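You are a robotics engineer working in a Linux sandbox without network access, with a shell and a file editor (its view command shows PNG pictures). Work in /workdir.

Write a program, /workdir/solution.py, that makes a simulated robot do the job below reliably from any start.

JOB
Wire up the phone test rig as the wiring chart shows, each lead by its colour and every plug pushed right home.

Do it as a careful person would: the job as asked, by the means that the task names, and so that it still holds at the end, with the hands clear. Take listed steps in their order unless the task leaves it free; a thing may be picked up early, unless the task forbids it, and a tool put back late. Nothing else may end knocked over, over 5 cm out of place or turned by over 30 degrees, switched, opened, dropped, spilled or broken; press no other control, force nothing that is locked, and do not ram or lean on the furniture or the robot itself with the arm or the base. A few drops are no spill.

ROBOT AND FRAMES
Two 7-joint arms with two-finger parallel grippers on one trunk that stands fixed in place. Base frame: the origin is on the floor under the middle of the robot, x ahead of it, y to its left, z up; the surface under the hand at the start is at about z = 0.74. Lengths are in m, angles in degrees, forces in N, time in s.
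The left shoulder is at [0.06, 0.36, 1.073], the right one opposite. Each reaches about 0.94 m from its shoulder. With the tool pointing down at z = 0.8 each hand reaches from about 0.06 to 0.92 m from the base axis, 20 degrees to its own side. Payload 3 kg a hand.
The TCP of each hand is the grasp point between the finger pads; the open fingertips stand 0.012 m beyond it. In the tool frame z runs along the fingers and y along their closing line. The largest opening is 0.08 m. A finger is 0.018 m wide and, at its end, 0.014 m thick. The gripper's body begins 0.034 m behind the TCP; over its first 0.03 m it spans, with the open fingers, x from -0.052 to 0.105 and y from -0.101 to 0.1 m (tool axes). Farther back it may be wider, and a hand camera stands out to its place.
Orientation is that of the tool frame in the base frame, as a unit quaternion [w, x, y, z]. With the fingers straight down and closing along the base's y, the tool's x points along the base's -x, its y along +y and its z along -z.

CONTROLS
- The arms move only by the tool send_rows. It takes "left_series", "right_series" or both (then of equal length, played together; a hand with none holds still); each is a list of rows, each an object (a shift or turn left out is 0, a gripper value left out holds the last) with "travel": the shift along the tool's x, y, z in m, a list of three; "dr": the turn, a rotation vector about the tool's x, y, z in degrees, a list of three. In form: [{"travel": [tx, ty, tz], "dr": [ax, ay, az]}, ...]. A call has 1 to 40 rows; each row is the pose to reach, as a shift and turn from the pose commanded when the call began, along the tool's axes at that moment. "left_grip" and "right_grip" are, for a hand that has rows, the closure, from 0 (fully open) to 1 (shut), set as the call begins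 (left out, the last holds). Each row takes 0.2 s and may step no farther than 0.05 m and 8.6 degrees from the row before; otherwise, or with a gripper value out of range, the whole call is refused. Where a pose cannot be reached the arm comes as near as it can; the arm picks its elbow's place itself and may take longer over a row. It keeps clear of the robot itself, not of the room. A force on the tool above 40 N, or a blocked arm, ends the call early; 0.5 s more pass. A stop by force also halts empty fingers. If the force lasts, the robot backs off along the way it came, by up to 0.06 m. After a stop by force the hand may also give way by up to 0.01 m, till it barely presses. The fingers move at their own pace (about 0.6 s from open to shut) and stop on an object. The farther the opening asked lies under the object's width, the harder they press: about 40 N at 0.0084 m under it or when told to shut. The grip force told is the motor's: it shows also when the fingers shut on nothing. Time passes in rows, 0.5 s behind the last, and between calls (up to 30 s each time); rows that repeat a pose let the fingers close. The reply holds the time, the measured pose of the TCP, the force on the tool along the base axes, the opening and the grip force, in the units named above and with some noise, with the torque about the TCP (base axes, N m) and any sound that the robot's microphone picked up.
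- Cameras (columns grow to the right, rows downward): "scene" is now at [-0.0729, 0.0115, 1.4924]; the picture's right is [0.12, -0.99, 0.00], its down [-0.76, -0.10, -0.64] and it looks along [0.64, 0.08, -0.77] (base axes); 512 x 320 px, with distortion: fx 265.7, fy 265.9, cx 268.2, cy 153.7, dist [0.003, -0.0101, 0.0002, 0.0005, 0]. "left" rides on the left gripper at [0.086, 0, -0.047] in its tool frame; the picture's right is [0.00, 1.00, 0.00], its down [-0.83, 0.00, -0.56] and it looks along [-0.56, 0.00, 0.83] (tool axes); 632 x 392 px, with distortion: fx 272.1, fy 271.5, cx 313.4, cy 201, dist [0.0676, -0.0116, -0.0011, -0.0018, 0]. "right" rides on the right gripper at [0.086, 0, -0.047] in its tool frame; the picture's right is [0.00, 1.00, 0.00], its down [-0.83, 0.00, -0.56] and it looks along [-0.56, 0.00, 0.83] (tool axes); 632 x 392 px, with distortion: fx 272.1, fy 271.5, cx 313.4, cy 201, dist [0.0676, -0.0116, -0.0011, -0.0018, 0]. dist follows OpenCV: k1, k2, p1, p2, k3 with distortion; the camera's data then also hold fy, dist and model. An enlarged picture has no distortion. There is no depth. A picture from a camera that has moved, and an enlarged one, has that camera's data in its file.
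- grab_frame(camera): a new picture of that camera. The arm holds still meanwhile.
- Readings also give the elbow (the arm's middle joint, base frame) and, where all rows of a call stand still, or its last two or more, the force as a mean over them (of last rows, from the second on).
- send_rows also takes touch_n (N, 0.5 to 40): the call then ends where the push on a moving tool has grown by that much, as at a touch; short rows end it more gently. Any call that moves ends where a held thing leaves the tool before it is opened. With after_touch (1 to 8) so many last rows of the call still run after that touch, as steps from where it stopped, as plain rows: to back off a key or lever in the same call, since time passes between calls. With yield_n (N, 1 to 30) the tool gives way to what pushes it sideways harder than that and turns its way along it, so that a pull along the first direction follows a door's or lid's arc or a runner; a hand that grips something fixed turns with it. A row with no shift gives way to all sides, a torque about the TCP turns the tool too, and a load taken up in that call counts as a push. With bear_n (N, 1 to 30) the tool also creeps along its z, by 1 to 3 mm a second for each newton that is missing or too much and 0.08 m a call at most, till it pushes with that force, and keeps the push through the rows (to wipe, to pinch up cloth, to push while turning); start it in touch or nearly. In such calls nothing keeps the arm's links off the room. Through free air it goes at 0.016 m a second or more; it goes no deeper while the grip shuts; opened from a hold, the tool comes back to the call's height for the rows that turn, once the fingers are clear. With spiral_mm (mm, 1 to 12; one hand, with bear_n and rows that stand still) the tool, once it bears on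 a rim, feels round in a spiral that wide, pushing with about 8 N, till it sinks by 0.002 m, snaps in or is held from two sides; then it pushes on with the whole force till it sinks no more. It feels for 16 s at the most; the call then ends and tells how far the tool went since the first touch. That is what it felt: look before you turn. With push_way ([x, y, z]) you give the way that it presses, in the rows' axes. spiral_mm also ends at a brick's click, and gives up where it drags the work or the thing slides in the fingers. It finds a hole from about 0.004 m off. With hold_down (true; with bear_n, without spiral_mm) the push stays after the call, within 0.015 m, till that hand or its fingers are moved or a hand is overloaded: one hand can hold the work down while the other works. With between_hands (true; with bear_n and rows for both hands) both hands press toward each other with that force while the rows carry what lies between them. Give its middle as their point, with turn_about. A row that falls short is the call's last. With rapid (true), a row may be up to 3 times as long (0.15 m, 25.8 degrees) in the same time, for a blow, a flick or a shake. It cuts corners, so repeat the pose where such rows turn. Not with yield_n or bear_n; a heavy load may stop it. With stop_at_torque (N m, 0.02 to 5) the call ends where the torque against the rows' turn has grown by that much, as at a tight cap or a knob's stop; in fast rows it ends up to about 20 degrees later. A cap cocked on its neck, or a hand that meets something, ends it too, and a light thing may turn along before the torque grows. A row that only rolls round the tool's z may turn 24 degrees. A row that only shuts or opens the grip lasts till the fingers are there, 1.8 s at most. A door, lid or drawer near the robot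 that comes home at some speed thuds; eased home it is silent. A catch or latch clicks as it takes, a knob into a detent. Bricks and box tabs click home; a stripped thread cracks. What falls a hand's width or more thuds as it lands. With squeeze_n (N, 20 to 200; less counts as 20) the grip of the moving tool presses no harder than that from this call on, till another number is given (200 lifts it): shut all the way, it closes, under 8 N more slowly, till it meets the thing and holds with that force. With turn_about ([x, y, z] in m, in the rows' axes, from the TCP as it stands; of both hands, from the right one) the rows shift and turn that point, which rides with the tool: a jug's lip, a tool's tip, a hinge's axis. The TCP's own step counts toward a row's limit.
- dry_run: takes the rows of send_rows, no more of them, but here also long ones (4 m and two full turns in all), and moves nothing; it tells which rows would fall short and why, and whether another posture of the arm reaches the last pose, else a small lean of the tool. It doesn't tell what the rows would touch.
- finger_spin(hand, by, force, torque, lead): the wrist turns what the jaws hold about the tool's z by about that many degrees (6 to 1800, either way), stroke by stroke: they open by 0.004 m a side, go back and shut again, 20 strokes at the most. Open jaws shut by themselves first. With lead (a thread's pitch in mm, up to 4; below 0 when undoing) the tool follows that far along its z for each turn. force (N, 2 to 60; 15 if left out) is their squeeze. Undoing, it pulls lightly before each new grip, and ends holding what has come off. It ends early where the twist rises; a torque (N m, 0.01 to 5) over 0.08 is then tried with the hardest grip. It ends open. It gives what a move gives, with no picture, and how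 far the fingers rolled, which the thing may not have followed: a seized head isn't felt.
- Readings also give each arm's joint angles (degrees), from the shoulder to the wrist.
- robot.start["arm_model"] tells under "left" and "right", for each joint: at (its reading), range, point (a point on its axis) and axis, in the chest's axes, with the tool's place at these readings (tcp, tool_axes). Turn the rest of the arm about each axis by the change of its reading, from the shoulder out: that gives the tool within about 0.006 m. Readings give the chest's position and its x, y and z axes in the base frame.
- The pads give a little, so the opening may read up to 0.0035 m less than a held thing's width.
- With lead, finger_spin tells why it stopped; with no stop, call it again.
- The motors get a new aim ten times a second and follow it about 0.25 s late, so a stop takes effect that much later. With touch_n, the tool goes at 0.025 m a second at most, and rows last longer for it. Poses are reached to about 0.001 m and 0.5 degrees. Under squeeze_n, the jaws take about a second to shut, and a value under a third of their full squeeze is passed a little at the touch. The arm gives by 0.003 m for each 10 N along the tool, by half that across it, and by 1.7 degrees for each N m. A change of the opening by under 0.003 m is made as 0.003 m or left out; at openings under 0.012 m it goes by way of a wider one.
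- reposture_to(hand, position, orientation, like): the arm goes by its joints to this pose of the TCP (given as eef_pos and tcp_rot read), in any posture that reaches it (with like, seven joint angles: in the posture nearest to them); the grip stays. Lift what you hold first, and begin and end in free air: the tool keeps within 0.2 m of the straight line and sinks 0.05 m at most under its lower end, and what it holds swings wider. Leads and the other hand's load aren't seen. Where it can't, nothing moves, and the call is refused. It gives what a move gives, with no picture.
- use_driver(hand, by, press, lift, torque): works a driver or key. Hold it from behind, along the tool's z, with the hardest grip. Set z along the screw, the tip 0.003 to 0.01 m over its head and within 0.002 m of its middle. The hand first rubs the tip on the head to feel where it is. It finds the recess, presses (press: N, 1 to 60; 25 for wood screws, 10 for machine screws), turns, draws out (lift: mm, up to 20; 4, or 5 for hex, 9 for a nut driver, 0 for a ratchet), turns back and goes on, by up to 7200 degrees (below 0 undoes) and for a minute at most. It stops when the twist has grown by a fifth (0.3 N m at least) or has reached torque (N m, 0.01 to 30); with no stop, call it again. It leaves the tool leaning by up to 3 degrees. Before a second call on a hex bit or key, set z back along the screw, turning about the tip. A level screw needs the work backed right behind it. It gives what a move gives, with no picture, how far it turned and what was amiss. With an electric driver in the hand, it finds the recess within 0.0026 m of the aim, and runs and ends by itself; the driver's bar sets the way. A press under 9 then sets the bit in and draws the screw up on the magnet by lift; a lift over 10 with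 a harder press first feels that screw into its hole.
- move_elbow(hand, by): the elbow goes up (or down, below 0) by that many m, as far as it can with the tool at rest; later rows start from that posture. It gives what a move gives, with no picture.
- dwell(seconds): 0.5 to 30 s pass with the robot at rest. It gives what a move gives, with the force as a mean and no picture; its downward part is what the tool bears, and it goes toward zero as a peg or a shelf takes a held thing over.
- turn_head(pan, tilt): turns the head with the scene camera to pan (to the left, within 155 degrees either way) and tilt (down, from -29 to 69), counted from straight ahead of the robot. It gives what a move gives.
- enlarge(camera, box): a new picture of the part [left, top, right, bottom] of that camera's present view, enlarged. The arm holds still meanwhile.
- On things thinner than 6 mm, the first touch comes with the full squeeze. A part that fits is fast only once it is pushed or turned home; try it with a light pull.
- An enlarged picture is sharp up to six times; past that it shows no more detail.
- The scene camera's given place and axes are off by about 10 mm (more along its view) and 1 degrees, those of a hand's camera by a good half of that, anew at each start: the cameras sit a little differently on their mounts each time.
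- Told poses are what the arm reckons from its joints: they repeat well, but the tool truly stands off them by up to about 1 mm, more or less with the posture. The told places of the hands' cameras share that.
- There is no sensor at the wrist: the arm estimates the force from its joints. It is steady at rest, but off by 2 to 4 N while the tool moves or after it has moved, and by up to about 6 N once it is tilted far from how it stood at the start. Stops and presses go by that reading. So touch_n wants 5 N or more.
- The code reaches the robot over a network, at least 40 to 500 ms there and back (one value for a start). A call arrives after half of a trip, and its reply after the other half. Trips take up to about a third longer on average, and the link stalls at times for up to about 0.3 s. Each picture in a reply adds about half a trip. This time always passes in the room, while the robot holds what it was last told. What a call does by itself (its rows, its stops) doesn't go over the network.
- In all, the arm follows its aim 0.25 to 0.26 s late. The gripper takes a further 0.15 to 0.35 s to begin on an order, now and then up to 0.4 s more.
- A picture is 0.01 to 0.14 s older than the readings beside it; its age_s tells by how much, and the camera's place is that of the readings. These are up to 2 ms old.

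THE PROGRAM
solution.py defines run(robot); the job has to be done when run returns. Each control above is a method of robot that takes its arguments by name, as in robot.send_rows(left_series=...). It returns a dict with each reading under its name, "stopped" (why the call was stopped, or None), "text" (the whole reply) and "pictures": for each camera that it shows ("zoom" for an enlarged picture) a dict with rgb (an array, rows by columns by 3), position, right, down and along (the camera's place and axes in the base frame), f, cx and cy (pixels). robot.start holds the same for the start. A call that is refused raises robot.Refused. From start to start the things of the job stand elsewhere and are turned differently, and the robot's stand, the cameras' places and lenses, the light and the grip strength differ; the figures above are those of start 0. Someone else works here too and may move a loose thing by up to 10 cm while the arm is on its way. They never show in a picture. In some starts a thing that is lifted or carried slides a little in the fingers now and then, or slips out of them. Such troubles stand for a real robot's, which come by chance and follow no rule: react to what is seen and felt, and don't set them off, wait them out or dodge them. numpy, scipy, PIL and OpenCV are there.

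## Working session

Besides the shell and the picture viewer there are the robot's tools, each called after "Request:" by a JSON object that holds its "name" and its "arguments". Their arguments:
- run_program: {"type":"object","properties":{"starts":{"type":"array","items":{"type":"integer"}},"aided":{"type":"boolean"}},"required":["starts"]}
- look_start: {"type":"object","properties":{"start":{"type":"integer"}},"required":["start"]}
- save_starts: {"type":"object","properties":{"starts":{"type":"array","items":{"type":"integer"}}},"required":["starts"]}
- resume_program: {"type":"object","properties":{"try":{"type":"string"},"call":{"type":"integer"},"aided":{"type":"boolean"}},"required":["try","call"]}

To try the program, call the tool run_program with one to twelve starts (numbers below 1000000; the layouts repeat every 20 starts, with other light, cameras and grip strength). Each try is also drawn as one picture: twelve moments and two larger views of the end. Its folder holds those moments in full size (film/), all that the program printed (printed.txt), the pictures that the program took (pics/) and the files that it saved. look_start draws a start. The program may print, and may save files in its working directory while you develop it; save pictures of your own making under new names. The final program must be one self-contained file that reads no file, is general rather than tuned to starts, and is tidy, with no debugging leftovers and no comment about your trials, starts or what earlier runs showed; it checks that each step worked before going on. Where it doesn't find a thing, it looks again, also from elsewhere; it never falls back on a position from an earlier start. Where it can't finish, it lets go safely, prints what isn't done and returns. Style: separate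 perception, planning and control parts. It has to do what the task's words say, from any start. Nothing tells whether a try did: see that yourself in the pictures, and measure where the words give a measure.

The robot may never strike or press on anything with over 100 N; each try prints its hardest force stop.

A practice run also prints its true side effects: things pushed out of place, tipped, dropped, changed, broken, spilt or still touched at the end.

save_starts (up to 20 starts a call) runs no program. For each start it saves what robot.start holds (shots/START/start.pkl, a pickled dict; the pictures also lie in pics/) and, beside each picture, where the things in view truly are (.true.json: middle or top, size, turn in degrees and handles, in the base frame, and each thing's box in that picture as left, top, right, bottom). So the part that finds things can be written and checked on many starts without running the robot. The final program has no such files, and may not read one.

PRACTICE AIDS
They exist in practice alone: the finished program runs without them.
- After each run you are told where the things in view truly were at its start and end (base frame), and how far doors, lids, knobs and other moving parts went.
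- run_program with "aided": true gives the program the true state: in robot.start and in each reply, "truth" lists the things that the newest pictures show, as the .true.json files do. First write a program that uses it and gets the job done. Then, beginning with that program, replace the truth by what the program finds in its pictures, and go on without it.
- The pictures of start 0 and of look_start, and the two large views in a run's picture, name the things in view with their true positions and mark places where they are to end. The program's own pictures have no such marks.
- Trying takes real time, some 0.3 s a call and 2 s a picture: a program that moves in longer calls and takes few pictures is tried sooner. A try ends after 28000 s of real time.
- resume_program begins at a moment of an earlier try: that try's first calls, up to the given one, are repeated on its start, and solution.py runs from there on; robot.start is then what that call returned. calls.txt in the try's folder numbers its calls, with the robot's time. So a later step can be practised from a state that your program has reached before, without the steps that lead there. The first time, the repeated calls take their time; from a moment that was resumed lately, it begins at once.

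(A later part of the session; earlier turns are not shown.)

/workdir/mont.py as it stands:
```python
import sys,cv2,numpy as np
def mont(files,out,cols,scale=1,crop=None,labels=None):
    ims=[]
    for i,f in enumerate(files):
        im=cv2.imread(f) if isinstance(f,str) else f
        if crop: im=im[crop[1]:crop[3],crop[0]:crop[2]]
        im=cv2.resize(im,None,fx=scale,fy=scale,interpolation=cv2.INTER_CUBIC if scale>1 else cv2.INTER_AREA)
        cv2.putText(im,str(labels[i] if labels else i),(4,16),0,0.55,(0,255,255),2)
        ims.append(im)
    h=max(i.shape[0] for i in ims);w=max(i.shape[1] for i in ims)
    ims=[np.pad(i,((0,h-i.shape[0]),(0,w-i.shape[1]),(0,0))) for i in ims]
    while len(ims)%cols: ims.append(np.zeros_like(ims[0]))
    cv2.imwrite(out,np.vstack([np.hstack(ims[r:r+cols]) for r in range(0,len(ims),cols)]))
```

Request:
{"name": "run_program", "arguments": {"starts": [100,101,102,103,104,105,106,107,108,109]}}

```text
start 100: the program ran to its end; ended at 792 s after 460 calls; force stops 0; side effects: none; picture: runs/041_start100/film.png
truly, at the start (base frame, m): blue lead middle [0.577, 0.336, 0.742]; blue phone plug middle [0.681, 0.297, 0.744], turned -125.0 degrees; blue usb plug middle [0.649, 0.251, 0.744], turned -125.0 degrees; red lead middle [0.539, 0.069, 0.742]; red banana plug middle [0.653, 0.059, 0.745], turned -110.0 degrees; red banana plug middle [0.634, 0.006, 0.745], turned -108.0 degrees; black lead middle [0.521, 0.089, 0.745]; black banana plug middle [0.6, 0.174, 0.745], turned -54.0 degrees; black banana plug middle [0.628, 0.127, 0.746], turned -54.0 degrees; white lead middle [0.538, -0.062, 0.742]; white usb plug middle [0.648, -0.044, 0.744], turned -96.0 degrees; white phone plug middle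 [0.642, -0.1, 0.744], turned -96.0 degrees; yellow lead middle [0.405, -0.211, 0.742]; yellow usb plug middle [0.517, -0.206, 0.744], turned -102.0 degrees; yellow power plug middle [0.506, -0.261, 0.745], turned -102.0 degrees; green lead middle [0.522, -0.215, 0.743]
truly, at the end (base frame, m): blue lead middle [0.585, 0.218, 0.759]; blue phone plug middle [0.691, 0.261, 0.776], turned -90.0 degrees; blue usb plug middle [0.691, 0.18, 0.776], turned -90.0 degrees; red lead middle [0.585, 0.076, 0.758]; red banana plug middle [0.693, 0.128, 0.776], turned -90.0 degrees; red banana plug middle [0.693, 0.022, 0.776], turned -90.0 degrees; black lead middle [0.584, 0.034, 0.76]; black banana plug middle [0.693, 0.086, 0.776], turned -90.0 degrees; black banana plug middle [0.693, -0.016, 0.776], turned -90.0 degrees; white lead middle [0.588, -0.122, 0.758]; white usb plug middle [0.691, -0.058, 0.776], turned -90.0 degrees; white phone plug middle [0.69, -0.186, 0.776], turned -92.0 degrees; yellow lead middle [0.599, -0.21, 0.761]; yellow usb plug middle [0.691, -0.098, 0.776], turned -90.0 degrees; yellow power plug middle [0.692, -0.321, 0.776], turned -90.0 degrees; green lead middle [0.587, -0.235, 0.757]
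All twelve plugs are home.

start 101: the program ran to its end; ended at 740 s after 437 calls; force stops 0; side effects: none; picture: runs/041_start101/film.png
truly, at the start (base frame, m): blue lead middle [0.532, 0.383, 0.742]; blue phone plug middle [0.637, 0.419, 0.744], turned -85.0 degrees; blue usb plug middle [0.642, 0.364, 0.744], turned -85.0 degrees; red lead middle [0.532, 0.165, 0.742]; red banana plug middle [0.643, 0.138, 0.745], turned -118.0 degrees; red banana plug middle [0.617, 0.088, 0.745], turned -118.0 degrees; black lead middle [0.505, 0.28, 0.742]; black banana plug middle [0.616, 0.252, 0.745], turned -119.0 degrees; black banana plug middle [0.59, 0.202, 0.745], turned -119.0 degrees; white lead middle [0.54, -0.012, 0.742]; white usb plug middle [0.64, 0.037, 0.744], turned -79.0 degrees; white phone plug middle [0.65, -0.018, 0.744], turned -79.0 degrees; yellow lead middle [0.489, -0.143, 0.743]; yellow usb plug middle [0.594, -0.173, 0.745], turned -120.0 degrees; yellow power plug middle [0.571, -0.222, 0.745], turned -121.0 degrees; green lead middle [0.545, -0.115, 0.743]
truly, at the end (base frame, m): blue lead middle [0.585, 0.321, 0.759]; blue phone plug middle [0.691, 0.361, 0.776], turned -90.0 degrees; blue usb plug middle [0.691, 0.28, 0.776], turned -91.0 degrees; red lead middle [0.585, 0.176, 0.758]; red banana plug middle [0.693, 0.228, 0.776], turned -90.0 degrees; red banana plug middle [0.693, 0.122, 0.776], turned -90.0 degrees; black lead middle [0.584, 0.133, 0.759]; black banana plug middle [0.693, 0.186, 0.776], turned -90.0 degrees; black banana plug middle [0.693, 0.084, 0.776], turned -90.0 degrees; white lead middle [0.591, -0.041, 0.758]; white usb plug middle [0.691, 0.042, 0.776], turned -90.0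 degrees; white phone plug middle [0.691, -0.087, 0.776], turned -91.0 degrees; yellow lead middle [0.598, -0.109, 0.762]; yellow usb plug middle [0.691, 0.002, 0.776], turned -90.0 degrees; yellow power plug middle [0.692, -0.221, 0.776], turned -91.0 degrees; green lead middle [0.586, -0.136, 0.759]
All twelve plugs are home.

start 102: the program ran to its end; ended at 854 s after 481 calls; force stops 0; side effects: none; picture: runs/041_start102/film.png
truly, at the start (base frame, m): blue lead middle [0.362, 0.335, 0.742]; blue phone plug middle [0.468, 0.371, 0.744], turned -86.0 degrees; blue usb plug middle [0.472, 0.315, 0.744], turned -86.0 degrees; red lead middle [0.377, 0.201, 0.744]; red banana plug middle [0.487, 0.174, 0.745], turned -117.0 degrees; red banana plug middle [0.462, 0.125, 0.745], turned -118.0 degrees; black lead middle [0.463, 0.247, 0.743]; black banana plug middle [0.573, 0.284, 0.745], turned -86.0 degrees; black banana plug middle [0.576, 0.229, 0.745], turned -87.0 degrees; white lead middle [0.429, 0.098, 0.742]; white usb plug middle [0.539, 0.078, 0.744], turned -115.0 degrees; white phone plug middle [0.514, 0.027, 0.744], turned -115.0 degrees; yellow lead middle [0.461, -0.288, 0.742]; yellow usb plug middle [0.545, -0.213, 0.744], turned -63.0 degrees; yellow power plug middle [0.571, -0.263, 0.745], turned -63.0 degrees; green lead middle [0.414, -0.092, 0.742]
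truly, at the end (base frame, m): blue lead middle [0.485, 0.322, 0.759]; blue phone plug middle [0.591, 0.361, 0.776], turned -90.0 degrees; blue usb plug middle [0.591, 0.28, 0.776], turned -90.0 degrees; red lead middle [0.486, 0.163, 0.759]; red banana plug middle [0.593, 0.228, 0.776], turned -90.0 degrees; red banana plug middle [0.593, 0.122, 0.776], turned -90.0 degrees; black lead middle [0.485, 0.147, 0.76]; black banana plug middle [0.593, 0.186, 0.776], turned -90.0 degrees; black banana plug middle [0.593, 0.084, 0.776], turned -90.0 degrees; white lead middle [0.488, -0.024, 0.759]; white usb plug middle [0.591, 0.042, 0.776], turned -90.0 degrees; white phone plug middle [0.591, -0.087, 0.776], turned -90.0 degrees; yellow lead middle [0.498, -0.11, 0.762]; yellow usb plug middle [0.591, 0.001, 0.776], turned -88.0 degrees; yellow power plug middle [0.592, -0.221, 0.776], turned -90.0 degrees; green lead middle [0.485, -0.147, 0.757]
All twelve plugs are home.

start 103: the program ran to its end; ended at 804 s after 484 calls; force stops 0; side effects: none; picture: runs/041_start103/film.png
truly, at the start (base frame, m): blue lead middle [0.448, 0.309, 0.742]; blue phone plug middle [0.556, 0.28, 0.744], turned -119.0 degrees; blue usb plug middle [0.529, 0.231, 0.744], turned -119.0 degrees; red lead middle [0.462, 0.082, 0.742]; red banana plug middle [0.578, 0.074, 0.745], turned -112.0 degrees; red banana plug middle [0.556, 0.022, 0.745], turned -112.0 degrees; black lead middle [0.415, 0.185, 0.742]; black banana plug middle [0.526, 0.156, 0.745], turned -118.0 degrees; black banana plug middle [0.5, 0.107, 0.745], turned -118.0 degrees; white lead middle [0.446, -0.195, 0.742]; white usb plug middle [0.523, -0.118, 0.744], turned -64.0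 degrees; white phone plug middle [0.555, -0.165, 0.744], turned -60.0 degrees; yellow lead middle [0.36, -0.321, 0.742]; yellow usb plug middle [0.471, -0.307, 0.744], turned -97.0 degrees; yellow power plug middle [0.464, -0.362, 0.745], turned -97.0 degrees; green lead middle [0.385, -0.226, 0.743]
truly, at the end (base frame, m): blue lead middle [0.485, 0.223, 0.759]; blue phone plug middle [0.591, 0.261, 0.776], turned -90.0 degrees; blue usb plug middle [0.591, 0.18, 0.776], turned -90.0 degrees; red lead middle [0.486, 0.063, 0.759]; red banana plug middle [0.593, 0.128, 0.776], turned -90.0 degrees; red banana plug middle [0.593, 0.022, 0.776], turned -90.0 degrees; black lead middle [0.486, 0.048, 0.759]; black banana plug middle [0.593, 0.086, 0.776], turned -90.0 degrees; black banana plug middle [0.593, -0.016, 0.776], turned -90.0 degrees; white lead middle [0.488, -0.122, 0.758]; white usb plug middle [0.591, -0.058, 0.776], turned -90.0 degrees; white phone plug middle [0.591, -0.187, 0.776], turned -91.0 degrees; yellow lead middle [0.499, -0.209, 0.762]; yellow usb plug middle [0.591, -0.098, 0.776], turned -90.0 degrees; yellow power plug middle [0.592, -0.321, 0.776], turned -90.0 degrees; green lead middle [0.485, -0.243, 0.758]
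All twelve plugs are home.

start 104: the program ran to its end; ended at 1391 s after 889 calls; force stops 1, the hardest at 40 N; side effects: none; picture: runs/041_start104/film.png
truly, at the start (base frame, m): blue lead middle [0.492, 0.331, 0.742]; blue phone plug middle [0.599, 0.36, 0.744], turned -89.0 degrees; blue usb plug middle [0.6, 0.304, 0.744], turned -89.0 degrees; red lead middle [0.407, 0.077, 0.742]; red banana plug middle [0.519, 0.101, 0.745], turned -92.0 degrees; red banana plug middle [0.517, 0.045, 0.745], turned -92.0 degrees; black lead middle [0.434, 0.232, 0.742]; black banana plug middle [0.549, 0.233, 0.745], turned -104.0 degrees; black banana plug middle [0.536, 0.179, 0.745], turned -104.0 degrees; white lead middle [0.539, 0.036, 0.742]; white usb plug middle [0.614, 0.105, 0.744], turned -119.0 degrees; white phone plug middle [0.587, 0.056, 0.744], turned -119.0 degrees; yellow lead middle [0.389, -0.221, 0.742]; yellow usb plug middle [0.477, -0.153, 0.744], turned -67.0 degrees; yellow power plug middle [0.5, -0.204, 0.745], turned -67.0 degrees; green lead middle [0.518, -0.226, 0.743]
truly, at the end (base frame, m): blue lead middle [0.535, 0.268, 0.759]; blue phone plug middle [0.641, 0.311, 0.776], turned -90.0 degrees; blue usb plug middle [0.641, 0.23, 0.776], turned -90.0 degrees; red lead middle [0.535, 0.124, 0.759]; red banana plug middle [0.643, 0.178, 0.776], turned -90.0 degrees; red banana plug middle [0.643, 0.072, 0.776], turned -90.0 degrees; black lead middle [0.66, 0.065, 0.847]; black banana plug middle [0.621, 0.114, 0.764], turned -80.0 degrees; black banana plug middle [0.643, 0.034, 0.776], turned -90.0 degrees; white lead middle [0.553, -0.109, 0.759]; white usb plug middle [0.641, -0.008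, 0.776], turned -90.0 degrees; white phone plug middle [0.641, -0.137, 0.776], turned -91.0 degrees; yellow lead middle [0.549, -0.158, 0.76]; yellow usb plug middle [0.641, -0.048, 0.776], turned -89.0 degrees; yellow power plug middle [0.642, -0.271, 0.776], turned -90.0 degrees; green lead middle [0.536, -0.2, 0.758]
Going on from a new look: the fingers didn't close on the yellow lead alone.
Going on from a new look: the black lead can't be reached.
Going on from a new look: the black lead can't be reached.
Going on from a new look: the black lead can't be reached.
Going on from a new look: the black lead can't be reached.
Going on from a new look: the black plug is no longer where it was.
Going on from a new look: the black plug is no longer where it was.
Going on from a new look: the black lead can't be reached.
Going on from a new look: the black plug is no longer where it was.
Going on from a new look: the black plug is no longer where it was.
Going on from a new look: the black plug is no longer where it was.
Going on from a new look: the black plug is no longer where it was.
Going on from a new look: the black plug is no longer where it was.
Going on from a new look: the black lead can't be reached.
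Going on from a new look: the black plug is no longer where it was.
Going on from a new look: the black plug is no longer where it was.
Going on from a new look: the black lead can't be reached.
Going on from a new look: the black lead can't be reached.
Going on from a new look: the black plug is no longer where it was.
Going on from a new look: the black lead can't be reached.
Going on from a new look: the black lead can't be reached.
Going on from a new look: the black lead can't be reached.
Going on from a new look: the black plug is no longer where it was.
Going on from a new look: the black plug is no longer where it was.
Going on from a new look: the black lead can't be reached.
Going on from a new look: the black plug is no longer where it was.
Going on from a new look: the black lead can't be reached.
Going on from a new look: the black plug is no longer where it was.
Going on from a new look: the black lead can't be reached.
Going on from a new look: the black lead can't be reached.
Going on from a new look: the black lead can't be reached.
Going on from a new look: the black plug is no longer where it was.
Going on from a new look: the black lead can't be reached.
Not plugged in: supply OUT-.

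start 105: the program ran to its end; ended at 699 s after 429 calls; force stops 0; side effects: none; picture: runs/041_start105/film.png
truly, at the start (base frame, m): blue lead middle [0.353, 0.27, 0.743]; blue phone plug middle [0.441, 0.331, 0.744], turned -70.0 degrees; blue usb plug middle [0.47, 0.271, 0.744], turned -80.0 degrees; red lead middle [0.393, 0.093, 0.742]; red banana plug middle [0.489, 0.156, 0.745], turned -71.0 degrees; red banana plug middle [0.507, 0.102, 0.745], turned -71.0 degrees; black lead middle [0.442, 0.26, 0.742]; black banana plug middle [0.557, 0.275, 0.745], turned -95.0 degrees; black banana plug middle [0.55, 0.219, 0.745], turned -95.0 degrees; white lead middle [0.35, -0.001, 0.743]; white usb plug middle [0.456, 0.031, 0.744], turned -86.0 degrees; white phone plug middle [0.457, -0.01, 0.745], turned -82.0 degrees; yellow lead middle [0.391, -0.218, 0.742]; yellow usb plug middle [0.501, -0.197, 0.744], turned -94.0 degrees; yellow power plug middle [0.498, -0.252, 0.745], turned -94.0 degrees; green lead middle [0.426, -0.06, 0.742]
truly, at the end (base frame, m): blue lead middle [0.485, 0.326, 0.758]; blue phone plug middle [0.591, 0.361, 0.776], turned -90.0 degrees; blue usb plug middle [0.591, 0.28, 0.776], turned -91.0 degrees; red lead middle [0.485, 0.175, 0.758]; red banana plug middle [0.593, 0.228, 0.776], turned -90.0 degrees; red banana plug middle [0.593, 0.122, 0.776], turned -90.0 degrees; black lead middle [0.484, 0.135, 0.76]; black banana plug middle [0.593, 0.186, 0.776], turned -90.0 degrees; black banana plug middle [0.593, 0.084, 0.776], turned -90.0 degrees; white lead middle [0.488, -0.016, 0.758]; white usb plug middle [0.591, 0.042, 0.776], turned -90.0 degrees; white phone plug middle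 [0.591, -0.087, 0.776], turned -90.0 degrees; yellow lead middle [0.499, -0.108, 0.761]; yellow usb plug middle [0.591, 0.002, 0.776], turned -90.0 degrees; yellow power plug middle [0.592, -0.221, 0.776], turned -91.0 degrees; green lead middle [0.495, -0.118, 0.762]
All twelve plugs are home.

start 106: the program ran to its end; ended at 736 s after 453 calls; force stops 0; side effects: none; picture: runs/041_start106/film.png
truly, at the start (base frame, m): blue lead middle [0.508, 0.323, 0.742]; blue phone plug middle [0.605, 0.378, 0.744], turned -75.0 degrees; blue usb plug middle [0.62, 0.324, 0.744], turned -75.0 degrees; red lead middle [0.476, 0.004, 0.743]; red banana plug middle [0.551, 0.089, 0.745], turned -58.0 degrees; red banana plug middle [0.587, 0.041, 0.745], turned -61.0 degrees; black lead middle [0.42, 0.172, 0.742]; black banana plug middle [0.53, 0.204, 0.745], turned -88.0 degrees; black banana plug middle [0.532, 0.148, 0.745], turned -88.0 degrees; white lead middle [0.484, -0.026, 0.744]; white usb plug middle [0.597, -0.017, 0.745], turned -98.0 degrees; white phone plug middle [0.584, -0.071, 0.744], turned -100.0 degrees; yellow lead middle [0.34, -0.285, 0.741]; yellow usb plug middle [0.434, -0.225, 0.744], turned -72.0 degrees; yellow power plug middle [0.452, -0.277, 0.745], turned -72.0 degrees; green lead middle [0.38, -0.152, 0.742]
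truly, at the end (base frame, m): blue lead middle [0.535, 0.268, 0.759]; blue phone plug middle [0.641, 0.311, 0.776], turned -90.0 degrees; blue usb plug middle [0.641, 0.23, 0.776], turned -90.0 degrees; red lead middle [0.542, 0.098, 0.758]; red banana plug middle [0.643, 0.178, 0.776], turned -90.0 degrees; red banana plug middle [0.643, 0.072, 0.776], turned -90.0 degrees; black lead middle [0.534, 0.086, 0.759]; black banana plug middle [0.643, 0.136, 0.776], turned -90.0 degrees; black banana plug middle [0.643, 0.034, 0.776], turned -90.0 degrees; white lead middle [0.553, -0.034, 0.761]; white usb plug middle [0.641, -0.008, 0.776], turned -90.0 degrees; white phone plug middle [0.641, -0.137, 0.777], turned -90.0 degrees; yellow lead middle [0.549, -0.158, 0.762]; yellow usb plug middle [0.641, -0.048, 0.777], turned -90.0 degrees; yellow power plug middle [0.642, -0.271, 0.776], turned -90.0 degrees; green lead middle [0.545, -0.17, 0.763]
All twelve plugs are home.

start 107: the program ran to its end; ended at 803 s after 461 calls; force stops 0; side effects: none; picture: runs/041_start107/film.png
truly, at the start (base frame, m): blue lead middle [0.569, 0.332, 0.742]; blue phone plug middle [0.68, 0.343, 0.744], turned -99.0 degrees; blue usb plug middle [0.672, 0.288, 0.744], turned -99.0 degrees; red lead middle [0.491, 0.092, 0.742]; red banana plug middle [0.597, 0.137, 0.745], turned -81.0 degrees; red banana plug middle [0.605, 0.082, 0.745], turned -81.0 degrees; black lead middle [0.553, 0.168, 0.742]; black banana plug middle [0.658, 0.207, 0.745], turned -79.0 degrees; black banana plug middle [0.668, 0.152, 0.745], turned -79.0 degrees; white lead middle [0.486, -0.082, 0.742]; white usb plug middle [0.567, -0.005, 0.744], turned -62.0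 degrees; white phone plug middle [0.594, -0.055, 0.744], turned -62.0 degrees; yellow lead middle [0.511, -0.29, 0.742]; yellow usb plug middle [0.621, -0.27, 0.744], turned -94.0 degrees; yellow power plug middle [0.617, -0.326, 0.745], turned -94.0 degrees; green lead middle [0.522, -0.158, 0.742]
truly, at the end (base frame, m): blue lead middle [0.585, 0.268, 0.759]; blue phone plug middle [0.691, 0.311, 0.776], turned -90.0 degrees; blue usb plug middle [0.691, 0.23, 0.776], turned -90.0 degrees; red lead middle [0.585, 0.124, 0.756]; red banana plug middle [0.693, 0.178, 0.776], turned -90.0 degrees; red banana plug middle [0.693, 0.072, 0.776], turned -90.0 degrees; black lead middle [0.584, 0.09, 0.759]; black banana plug middle [0.693, 0.136, 0.776], turned -89.0 degrees; black banana plug middle [0.693, 0.034, 0.776], turned -90.0 degrees; white lead middle [0.588, -0.072, 0.758]; white usb plug middle [0.691, -0.008, 0.776], turned -90.0 degrees; white phone plug middle [0.691, -0.137, 0.776], turned -91.0 degrees; yellow lead middle [0.599, -0.159, 0.76]; yellow usb plug middle [0.691, -0.048, 0.777], turned -89.0 degrees; yellow power plug middle [0.692, -0.271, 0.776], turned -90.0 degrees; green lead middle [0.584, -0.195, 0.758]
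All twelve plugs are home.

start 108: the program ran to its end; ended at 894 s after 479 calls; force stops 0; side effects: none; picture: runs/041_start108/film.png
truly, at the start (base frame, m): blue lead middle [0.481, 0.343, 0.742]; blue phone plug middle [0.589, 0.319, 0.744], turned -117.0 degrees; blue usb plug middle [0.564, 0.269, 0.744], turned -117.0 degrees; red lead middle [0.45, 0.023, 0.742]; red banana plug middle [0.563, 0.042, 0.745], turned -95.0 degrees; red banana plug middle [0.559, -0.014, 0.745], turned -95.0 degrees; black lead middle [0.406, 0.125, 0.742]; black banana plug middle [0.515, 0.16, 0.745], turned -86.0 degrees; black banana plug middle [0.519, 0.104, 0.745], turned -86.0 degrees; white lead middle [0.374, -0.086, 0.742]; white usb plug middle [0.467, -0.025, 0.744], turned -72.0 degrees; white phone plug middle [0.484, -0.079, 0.744], turned -72.0 degrees; yellow lead middle [0.446, -0.308, 0.742]; yellow usb plug middle [0.558, -0.31, 0.744], turned -105.0 degrees; yellow power plug middle [0.544, -0.364, 0.745], turned -105.0 degrees; green lead middle [0.322, -0.214, 0.742]
truly, at the end (base frame, m): blue lead middle [0.485, 0.219, 0.758]; blue phone plug middle [0.591, 0.261, 0.776], turned -90.0 degrees; blue usb plug middle [0.591, 0.18, 0.776], turned -90.0 degrees; red lead middle [0.487, 0.06, 0.759]; red banana plug middle [0.593, 0.128, 0.776], turned -90.0 degrees; red banana plug middle [0.593, 0.022, 0.776], turned -90.0 degrees; black lead middle [0.485, 0.042, 0.76]; black banana plug middle [0.593, 0.086, 0.776], turned -90.0 degrees; black banana plug middle [0.593, -0.016, 0.776], turned -90.0 degrees; white lead middle [0.488, -0.123, 0.758]; white usb plug middle [0.591, -0.058, 0.776], turned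 -90.0 degrees; white phone plug middle [0.591, -0.187, 0.776], turned -90.0 degrees; yellow lead middle [0.498, -0.209, 0.762]; yellow usb plug middle [0.591, -0.098, 0.776], turned -90.0 degrees; yellow power plug middle [0.592, -0.321, 0.776], turned -90.0 degrees; green lead middle [0.486, -0.239, 0.755]
All twelve plugs are home.

start 109: the program ran to its end; ended at 753 s after 455 calls; force stops 0; side effects: none; picture: runs/041_start109/film.png
truly, at the start (base frame, m): blue lead middle [0.421, 0.249, 0.742]; blue phone plug middle [0.525, 0.288, 0.744], turned -84.0 degrees; blue usb plug middle [0.531, 0.232, 0.744], turned -84.0 degrees; red lead middle [0.46, 0.078, 0.742]; red banana plug middle [0.575, 0.086, 0.745], turned -100.0 degrees; red banana plug middle [0.564, 0.031, 0.745], turned -100.0 degrees; black lead middle [0.379, 0.14, 0.742]; black banana plug middle [0.482, 0.19, 0.745], turned -78.0 degrees; black banana plug middle [0.493, 0.135, 0.745], turned -79.0 degrees; white lead middle [0.36, -0.129, 0.742]; white usb plug middle [0.442, -0.055, 0.744], turned -63.0 degrees; white phone plug middle [0.468, -0.104, 0.744], turned -63.0 degrees; yellow lead middle [0.357, -0.319, 0.743]; yellow usb plug middle [0.448, -0.255, 0.745], turned -69.0 degrees; green lead middle [0.469, -0.249, 0.742]; green audio plug middle [0.572, -0.199, 0.745], turned -50.0 degrees
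truly, at the end (base frame, m): blue lead middle [0.485, 0.219, 0.76]; blue phone plug middle [0.591, 0.261, 0.776], turned -90.0 degrees; blue usb plug middle [0.591, 0.18, 0.776], turned -90.0 degrees; red lead middle [0.485, 0.076, 0.758]; red banana plug middle [0.593, 0.128, 0.776], turned -90.0 degrees; red banana plug middle [0.593, 0.022, 0.776], turned -90.0 degrees; black lead middle [0.484, 0.034, 0.759]; black banana plug middle [0.593, 0.086, 0.776], turned -91.0 degrees; black banana plug middle [0.593, -0.016, 0.776], turned -90.0 degrees; white lead middle [0.487, -0.124, 0.76]; white usb plug middle [0.591, -0.058, 0.776], turned -90.0 degrees; white phone plug middle [0.591, -0.187, 0.776], turned -91.0 degrees; yellow lead middle [0.5, -0.206, 0.759]; yellow usb plug middle [0.591, -0.098, 0.776], turned -90.0 degrees; yellow power plug middle [0.591, -0.321, 0.775], turned -91.0 degrees; green lead middle [0.496, -0.219, 0.762]
All twelve plugs are home.
```

```bash
cd /workdir && cmp solution.py tmp/solution_v14_final.py && echo same; for r in $(ls runs | grep -E 'start(4|24|44|64|84|104)$'); do [ -f runs/$r/out.txt ] && (echo -n "${r:0:3} "; python3 p2.py 200 $r | cut -c1-260); done; ls runs/041_start104/ runs/041_start104/pics | head -20; ls runs/041_start104/pics | grep -E '(left|right).png' | tr '\n' ' '; head -5 runs/041_start104/calls.txt
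```

```text
same
014 start4  10 7 11!bad[55] 2 3 1 0!slip[100] 4 5 S0(p122,r53,c0) S0(p127,r45,c0) 0!bad[134] 0!bad[141] S11(p152,r21,c1) S11(p161,r17,c0) 11 9 S8(p185,r131,c0) 8 6 S0(p204,r17,c0) 0!bad[212] 0!bad[219] S0(p224,r17,c0) 0!bad[232] 0!bad[239] S0(p244,r17,c0) 0!bad[25
016 start4  10 7 9 8 6 5 2 1 4 S3(p116,r161,c70)!stop[116] S3(p121,r79,c0) 0 S3(p132,r127,c32) S11(p138,r132,c0) S11(p142,r76,c1)^!HOLD[142]^!HOLD[142]^!HOLD[142]^!HOLD[142] S11(p146,r17,c0) 11 S3(p158,r127,c4) S3(p162,r127,c5)!stop[162] S3(p166,r127,c6)!stop[166]
017 start4  10 7 11 9 8 6 5 4(c53,p96) 2 3 1 0 | 635s
019 start24  S11(p34,r84,c70) S11(p43,r52,c38) 8 6 S11(p71,r60,c46) 5 4 2 3 1 0 7 11 S10(p150,r135,c124) 10 9~4 | 796s
020 start44  S11(p34,r84,c70) S11(p43,r52,c46) 8 6 11(c70,p71) 7 S10(p86,r71,c86) 10 9~20 5 4 1 0 2 3!NOSTEP[151] 3!NOSTEP[155] 3!NOSTEP[159] 3!NOSTEP[163] 3!NOSTEP[167] 3!NOSTEP[171] 3!NOSTEP[175] 3!NOSTEP[179] 3!NOSTEP[183] 3!NOSTEP[187] 3!NOSTEP[191] 3!NOSTEP[1
022 start44  S3(p4,r10,c16) 3 8!slip[24] S8~20(p30,r61,c63)POP 8!bad[41] 8 | 976s
025 start64 POP | 1379s
037 start44  S11(p34,r84,c70) S11(p45,r52,c38) 8 S11(p66,r52,c38) 6 5 S4~0(p100,r15,c63) 2 1 S3(p127,r12,c67) 0 3 4 7 11 S10(p178,r26,c56) 10 9~16 | 930s
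038 start84  S11(p34,r84,c70) S11(p45,r52,c38) S11(p56,r60,c46) 7 11(c60,p77) S10(p86,r135,c124) 10 9 8 6 5 S4(p138,r87,c70) 4 2(c140,p157) 3 1 0 | 1094s
040 start44  S11(p34,r84,c70) S11(p45,r52,c38)LIMIT S11(p56,r60,c46) 7 S11(p77,r100,c97)!grip[77] 11 S10(p96,r26,c56) 9 10~12 8 6 5 S4(p150,r87,c70) 4 S2(p169,r111,c100) 3 1 0 2 0 7 0 | 1122s
runs/041_start104/:
calls.txt
film
film.png
pics
printed.txt
solution.py

runs/041_start104/pics:
000_left.json
000_left.png
000_right.json
000_right.png
000_scene.json
000_scene.png
003_scene.json
003_scene.png
004_zoom.json
004_zoom.png
009_zoom.json
000_left.png 000_right.png 023_right.png 050_left.png 061_right.png 072_right.png 084_right.png 094_right.png 098_right.png 109_right.png 119_right.png 122_right.png 132_right.png 142_right.png 166_right.png 175_right.png 178_right.png 189_right.png 197_right.png 200_right.png 230_right.png 237_right.png 249_right.png 256_right.png 259_right.png 298_right.png 304_right.png 327_right.png 333_right.png 355_right.png 359_right.png 382_right.png 385_left.png 394_left.png 420_left.png 429_left.png 452_left.png 461_left.png 483_left.png 489_left.png 492_left.png 498_left.png 501_left.png 504_left.png 511_left.png 514_left.png 517_left.png 523_left.png 526_left.png 529_left.png 535_left.png 556_left.png 561_left.png 564_left.png 570_left.png 576_left.png 606_left.png 610_left.png 613_left.png 619_left.png 623_left.png 626_left.png 629_left.png 633_left.png 636_left.png 643_left.png 647_left.png 650_left.png 656_left.png 660_left.png 663_left.png 671_left.png 675_left.png 678_left.png 685_left.png 689_left.png 692_left.png 699_left.png 703_left.png 706_left.png 711_left.png 715_left.png 718_left.png 725_left.png 729_left.png 732_left.png 740_left.png 744_left.png 747_left.png 752_left.png 756_left.png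 759_left.png 763_left.png 767_left.png 770_left.png 777_left.png 781_left.png 784_left.png 788_left.png 792_left.png 795_left.png 799_left.png 803_left.png 807_left.png 811_left.png 815_left.png 818_left.png 825_left.png 829_left.png 832_left.png 840_left.png 844_left.png 847_left.png 851_left.png 856_left.png 859_left.png 866_left.png 870_left.png 873_left.png 877_left.png 881_left.png 884_left.png 891_left.png 895_left.png 898_left.png 902_left.png 906_left.png 910_left.png 914_left.png 918_left.png 921_left.png 925_left.png 929_left.png 932_left.png 939_left.png 943_left.png 946_left.png 1 1.6 s send_rows
2 4.5 s send_rows
3 4.7 s grab_frame
4 5.0 s enlarge
5 8.2 s send_rows
```

View /workdir/runs/041_start104/film.png

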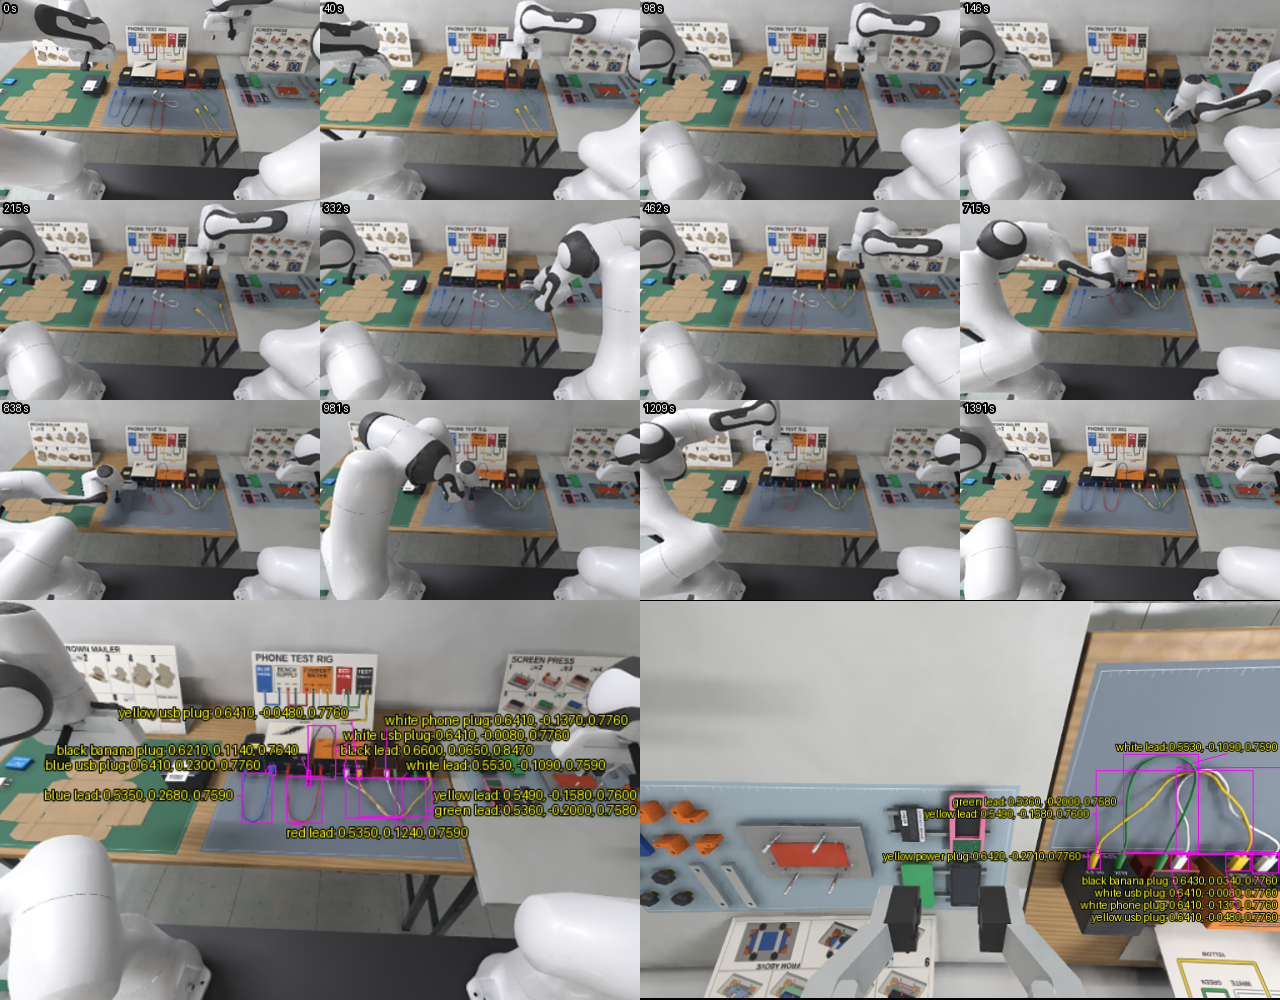

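```bash
cd /workdir && cat > t56.py <<'E'
# t56.py RUN COLS SCALE names...: hand pictures of any run, turned upright
import sys,cv2,numpy as np
from mont import mont
run=sys.argv[1]; ims=[]
for n in sys.argv[4:]:
    im=cv2.imread(f'runs/{run}/pics/{n}.png')[::-1,::-1]; ims.append(np.ascontiguousarray(im[30:370,110:530]))
mont(ims,'tmp/b.png',int(sys.argv[2]),float(sys.argv[3]),labels=sys.argv[4:])
E
python3 t56.py 041_start104 4 1.0 385_left 420_left 452_left 483_left 498_left 511_left 523_left 535_left 556_left 570_left 606_left 619_left
```

```text
(no output)
```

View /workdir/tmp/b.png

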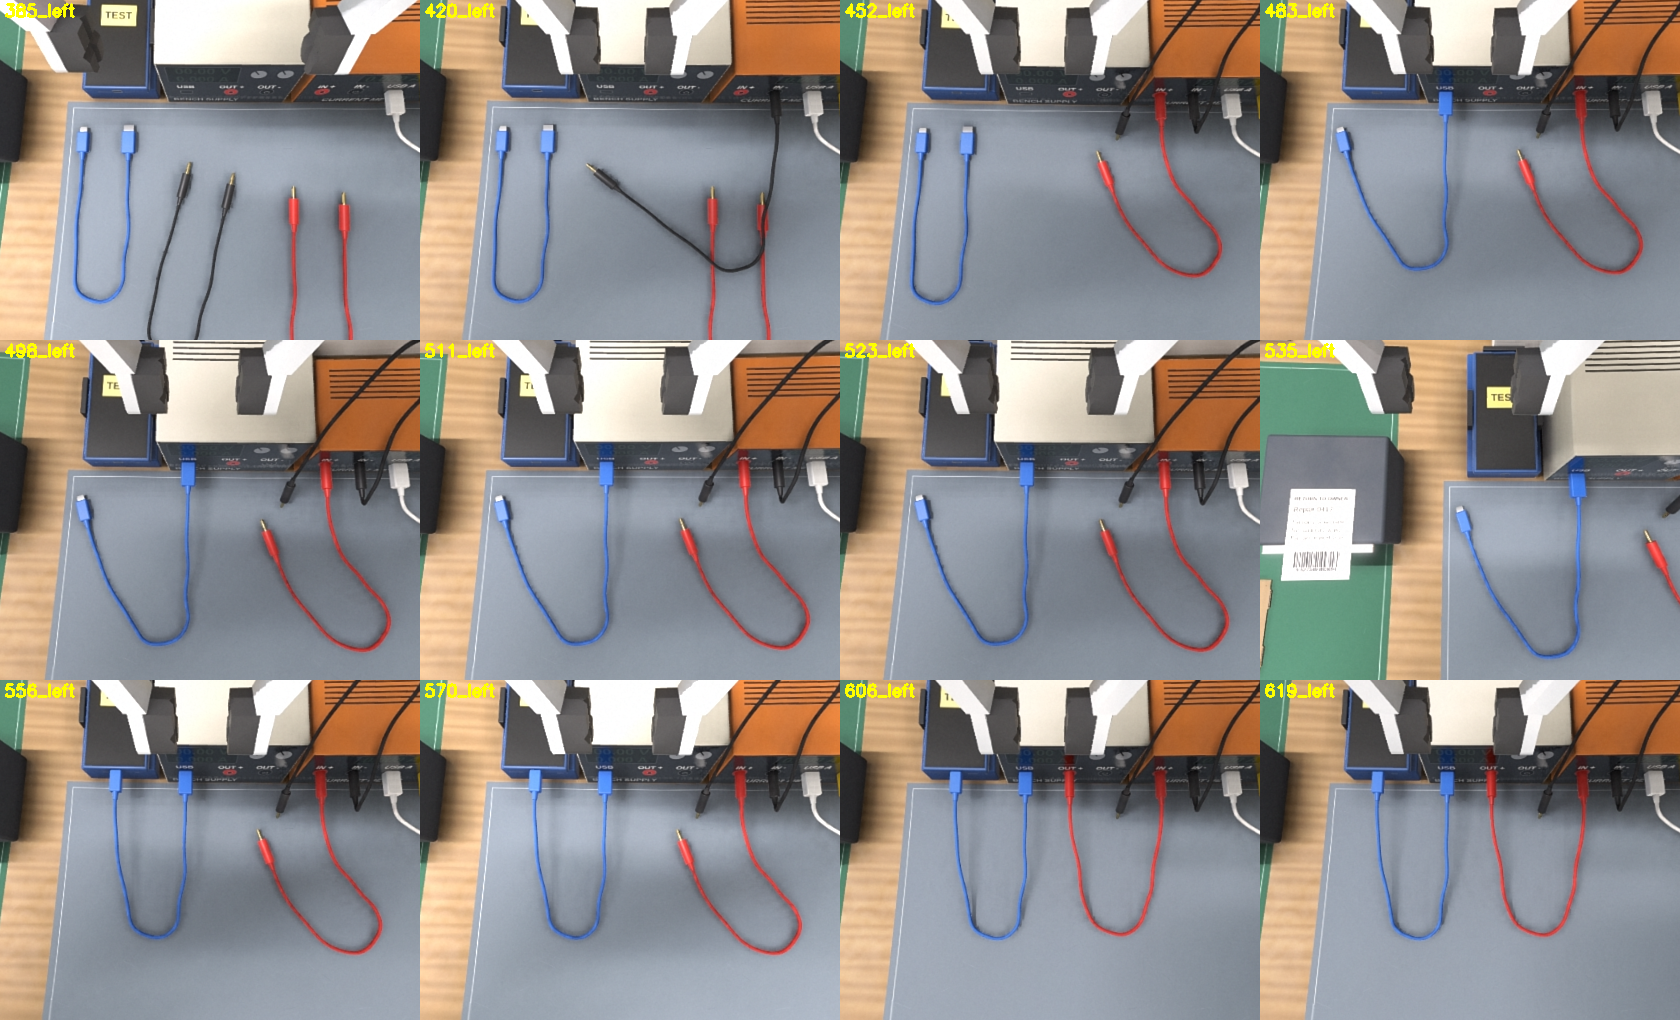

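```bash
cd /workdir && grep -E ' (costs|STEP|survey side=left) ' runs/040_start44/out.txt | sed -E 's/(STEP k=[0-9]+).*/\1/; s/bulky.*//' | cut -d' ' -f3- | cut -c1-200 | sed -n '1,3p;20,40p'; grep -E ' plug colour=(red|black)' runs/040_start44/out.txt | cut -d' ' -f3- | sed -n 1,16p | cut -c1-120;  grep -E ' (costs|STEP|survey side=left) ' runs/038_start84/out.txt | sed -E 's/(STEP k=[0-9]+).*/\1/; s/bulky.*//' | cut -d' ' -f3- | cut -c1-200 | sed -n '22,34p'
```

```text
p25 survey side=left loose=[0, 1, 2, 3, 4, 5, 6, 7, 8, 9, 10, 11] early=[(9, 11, 1.0), (10, 11, 1.0), (11, 9, 0.25), (11, 10, 0.25)] 
p25 costs c=[2.8 2.5 2.9 4.5 3.4 2.9 3.8 2.1 3.3 5.  2.4 2.1]
p32 costs c=[2.9 2.7 2.4 4.7 3.6 3.1 3.7 2.  3.2 5.  2.3 2. ]
p114 STEP k=10
p120 costs c=[1.9 1.7 1.9 3.7 2.5 2.1 2.7 inf 0.9 inf inf inf]
p122 STEP k=8
p126 costs c=[1.6 1.4 1.1 2.2 0.9 1.2 0.7 inf inf inf inf inf]
p128 STEP k=6
p131 costs c=[1.4 1.2 0.8 2.  0.7 0.7 inf inf inf inf inf inf]
p138 survey side=left loose=[0, 1, 2, 3, 4, 5] early=[] 
p138 costs c=[1.3 1.1 0.8 1.9 0.6 0.6 inf inf inf inf inf inf]
p140 STEP k=5
p148 survey side=left loose=[0, 1, 2, 3, 4] early=[(4, 3, 0.25)] 
p148 costs c=[1.  0.7 0.3 0.8 0.3 inf inf inf inf inf inf inf]
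p150 STEP k=4
p156 survey side=left loose=[0, 1, 2, 3, 4] early=[] 
p156 costs c=[1.  0.7 0.5 0.6 0.2 inf inf inf inf inf inf inf]
p160 STEP k=4
p167 survey side=left loose=[0, 1, 2, 3] early=[(2, 3, 0.25)] 
p167 costs c=[1.  0.7 0.2 0.8 inf inf inf inf inf inf inf inf]
p169 STEP k=2
p174 survey side=left loose=[0, 1, 2, 3] early=[(2, 3, 0.25)] 
p174 costs c=[0.7 0.5 0.2 0.  inf inf inf inf inf inf inf inf]
p176 STEP k=3
p22 plug colour=red q={'banana': 0.91} at=[0.5293 0.0993] yaw=-2.178 coarse=0.868
p23 plug colour=red q={'banana': 0.91} at=[0.5269 0.0434] yaw=-2.28 coarse=0.8495
p24 plug colour=black q={'banana': 0.88} at=[0.5459 0.1749] yaw=-13.2 coarse=0.8184
p25 plug colour=black q={'banana': 0.86} at=[0.559  0.2291] yaw=-13.32 coarse=0.7787
p135 plug colour=red q={'banana': 0.91} at=[0.5292 0.099 ] yaw=-2.418 coarse=0.8725
p136 plug colour=red q={'banana': 0.91} at=[0.5205 0.0247] yaw=-13.74 coarse=0.8512
p137 plug colour=black q={'banana': 0.88} at=[0.5458 0.1747] yaw=-13.49 coarse=0.8233
p138 plug colour=black q={'banana': 0.85} at=[0.559  0.2288] yaw=-13.22 coarse=0.7615
p146 plug colour=red q={'banana': 0.91} at=[0.529  0.0992] yaw=-2.28 coarse=0.87
p147 plug colour=red q={'banana': 0.91} at=[0.5203 0.0249] yaw=-13.62 coarse=0.8446
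p148 plug colour=black q={'banana': 0.8} at=[0.5611 0.2414] yaw=51.72 coarse=0.7784
p154 plug colour=red q={'banana': 0.89} at=[0.5101 0.1036] yaw=39.97 coarse=0.8802
p155 plug colour=red q={'banana': 0.88} at=[ 0.5007 -0.0077] yaw=32.9 coarse=0.8531
p156 plug colour=black q={'banana': 0.85} at=[0.5579 0.2396] yaw=60.07 coarse=0.8015
p166 plug colour=red q={'banana': 0.89} at=[0.5045 0.1183] yaw=46.38 coarse=0.8859
p167 plug colour=black q={'banana': 0.85} at=[0.5583 0.2393] yaw=60.03 coarse=0.8062
p116 STEP k=6
p119 costs c=[1.6 1.2 0.7 2.1 0.7 0.7 inf inf inf inf inf inf]
p126 survey side=left loose=[0, 1, 2, 3, 4, 5] early=[] 
p126 costs c=[1.4 1.1 0.7 2.  0.6 0.6 inf inf inf inf inf inf]
p128 STEP k=5
p136 survey side=left loose=[0, 1, 2, 3, 4] early=[(4, 3, 0.25)] 
p136 costs c=[1.1 0.7 0.3 0.9 0.3 inf inf inf inf inf inf inf]
p138 STEP k=4
p144 survey side=left loose=[0, 1, 2, 3, 4] early=[] 
p144 costs c=[0.9 0.5 0.3 0.5 0.1 inf inf inf inf inf inf inf]
p148 STEP k=4
p155 survey side=left loose=[0, 1, 2, 3] early=[(2, 3, 0.25)] 
p155 costs c=[1.  0.6 0.2 0.9 inf inf inf inf inf inf inf inf]
```

```bash
cd /workdir && sed -n 425,453p runs/041_start104/calls.txt | tr '\n' ';'; python3 - <<'E'
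import cv2,glob,numpy as np
from mont import mont
F=[f for f in sorted(glob.glob('runs/041_start104/pics/*.png')) if 427<=int(f.split('/')[-1][:3])<=451]
mont([np.ascontiguousarray(cv2.imread(f)[::-1,::-1]) for f in F],'tmp/b.png',3,0.8,labels=[f.split('/')[-1] for f in F])
E
```

```text
425 756.1 s send_rows;426 757.2 s send_rows;427 758.3 s send_rows;428 759.3 s send_rows;429 760.4 s send_rows;430 761.3 s send_rows;431 763.0 s send_rows;432 764.6 s send_rows;433 771.1 s send_rows;434 773.0 s send_rows;435 773.2 s grab_frame;436 773.7 s enlarge;437 774.3 s enlarge;438 775.1 s enlarge;439 777.5 s send_rows;440 777.7 s enlarge;441 778.0 s grab_frame;442 780.2 s send_rows;443 781.7 s send_rows;444 781.9 s grab_frame;445 782.4 s enlarge;446 783.1 s enlarge;447 784.0 s enlarge;448 786.2 s send_rows;449 786.4 s enlarge;450 786.7 s grab_frame;451 788.4 s send_rows;452 788.5 s enlarge;453 788.8 s grab_frame;
```

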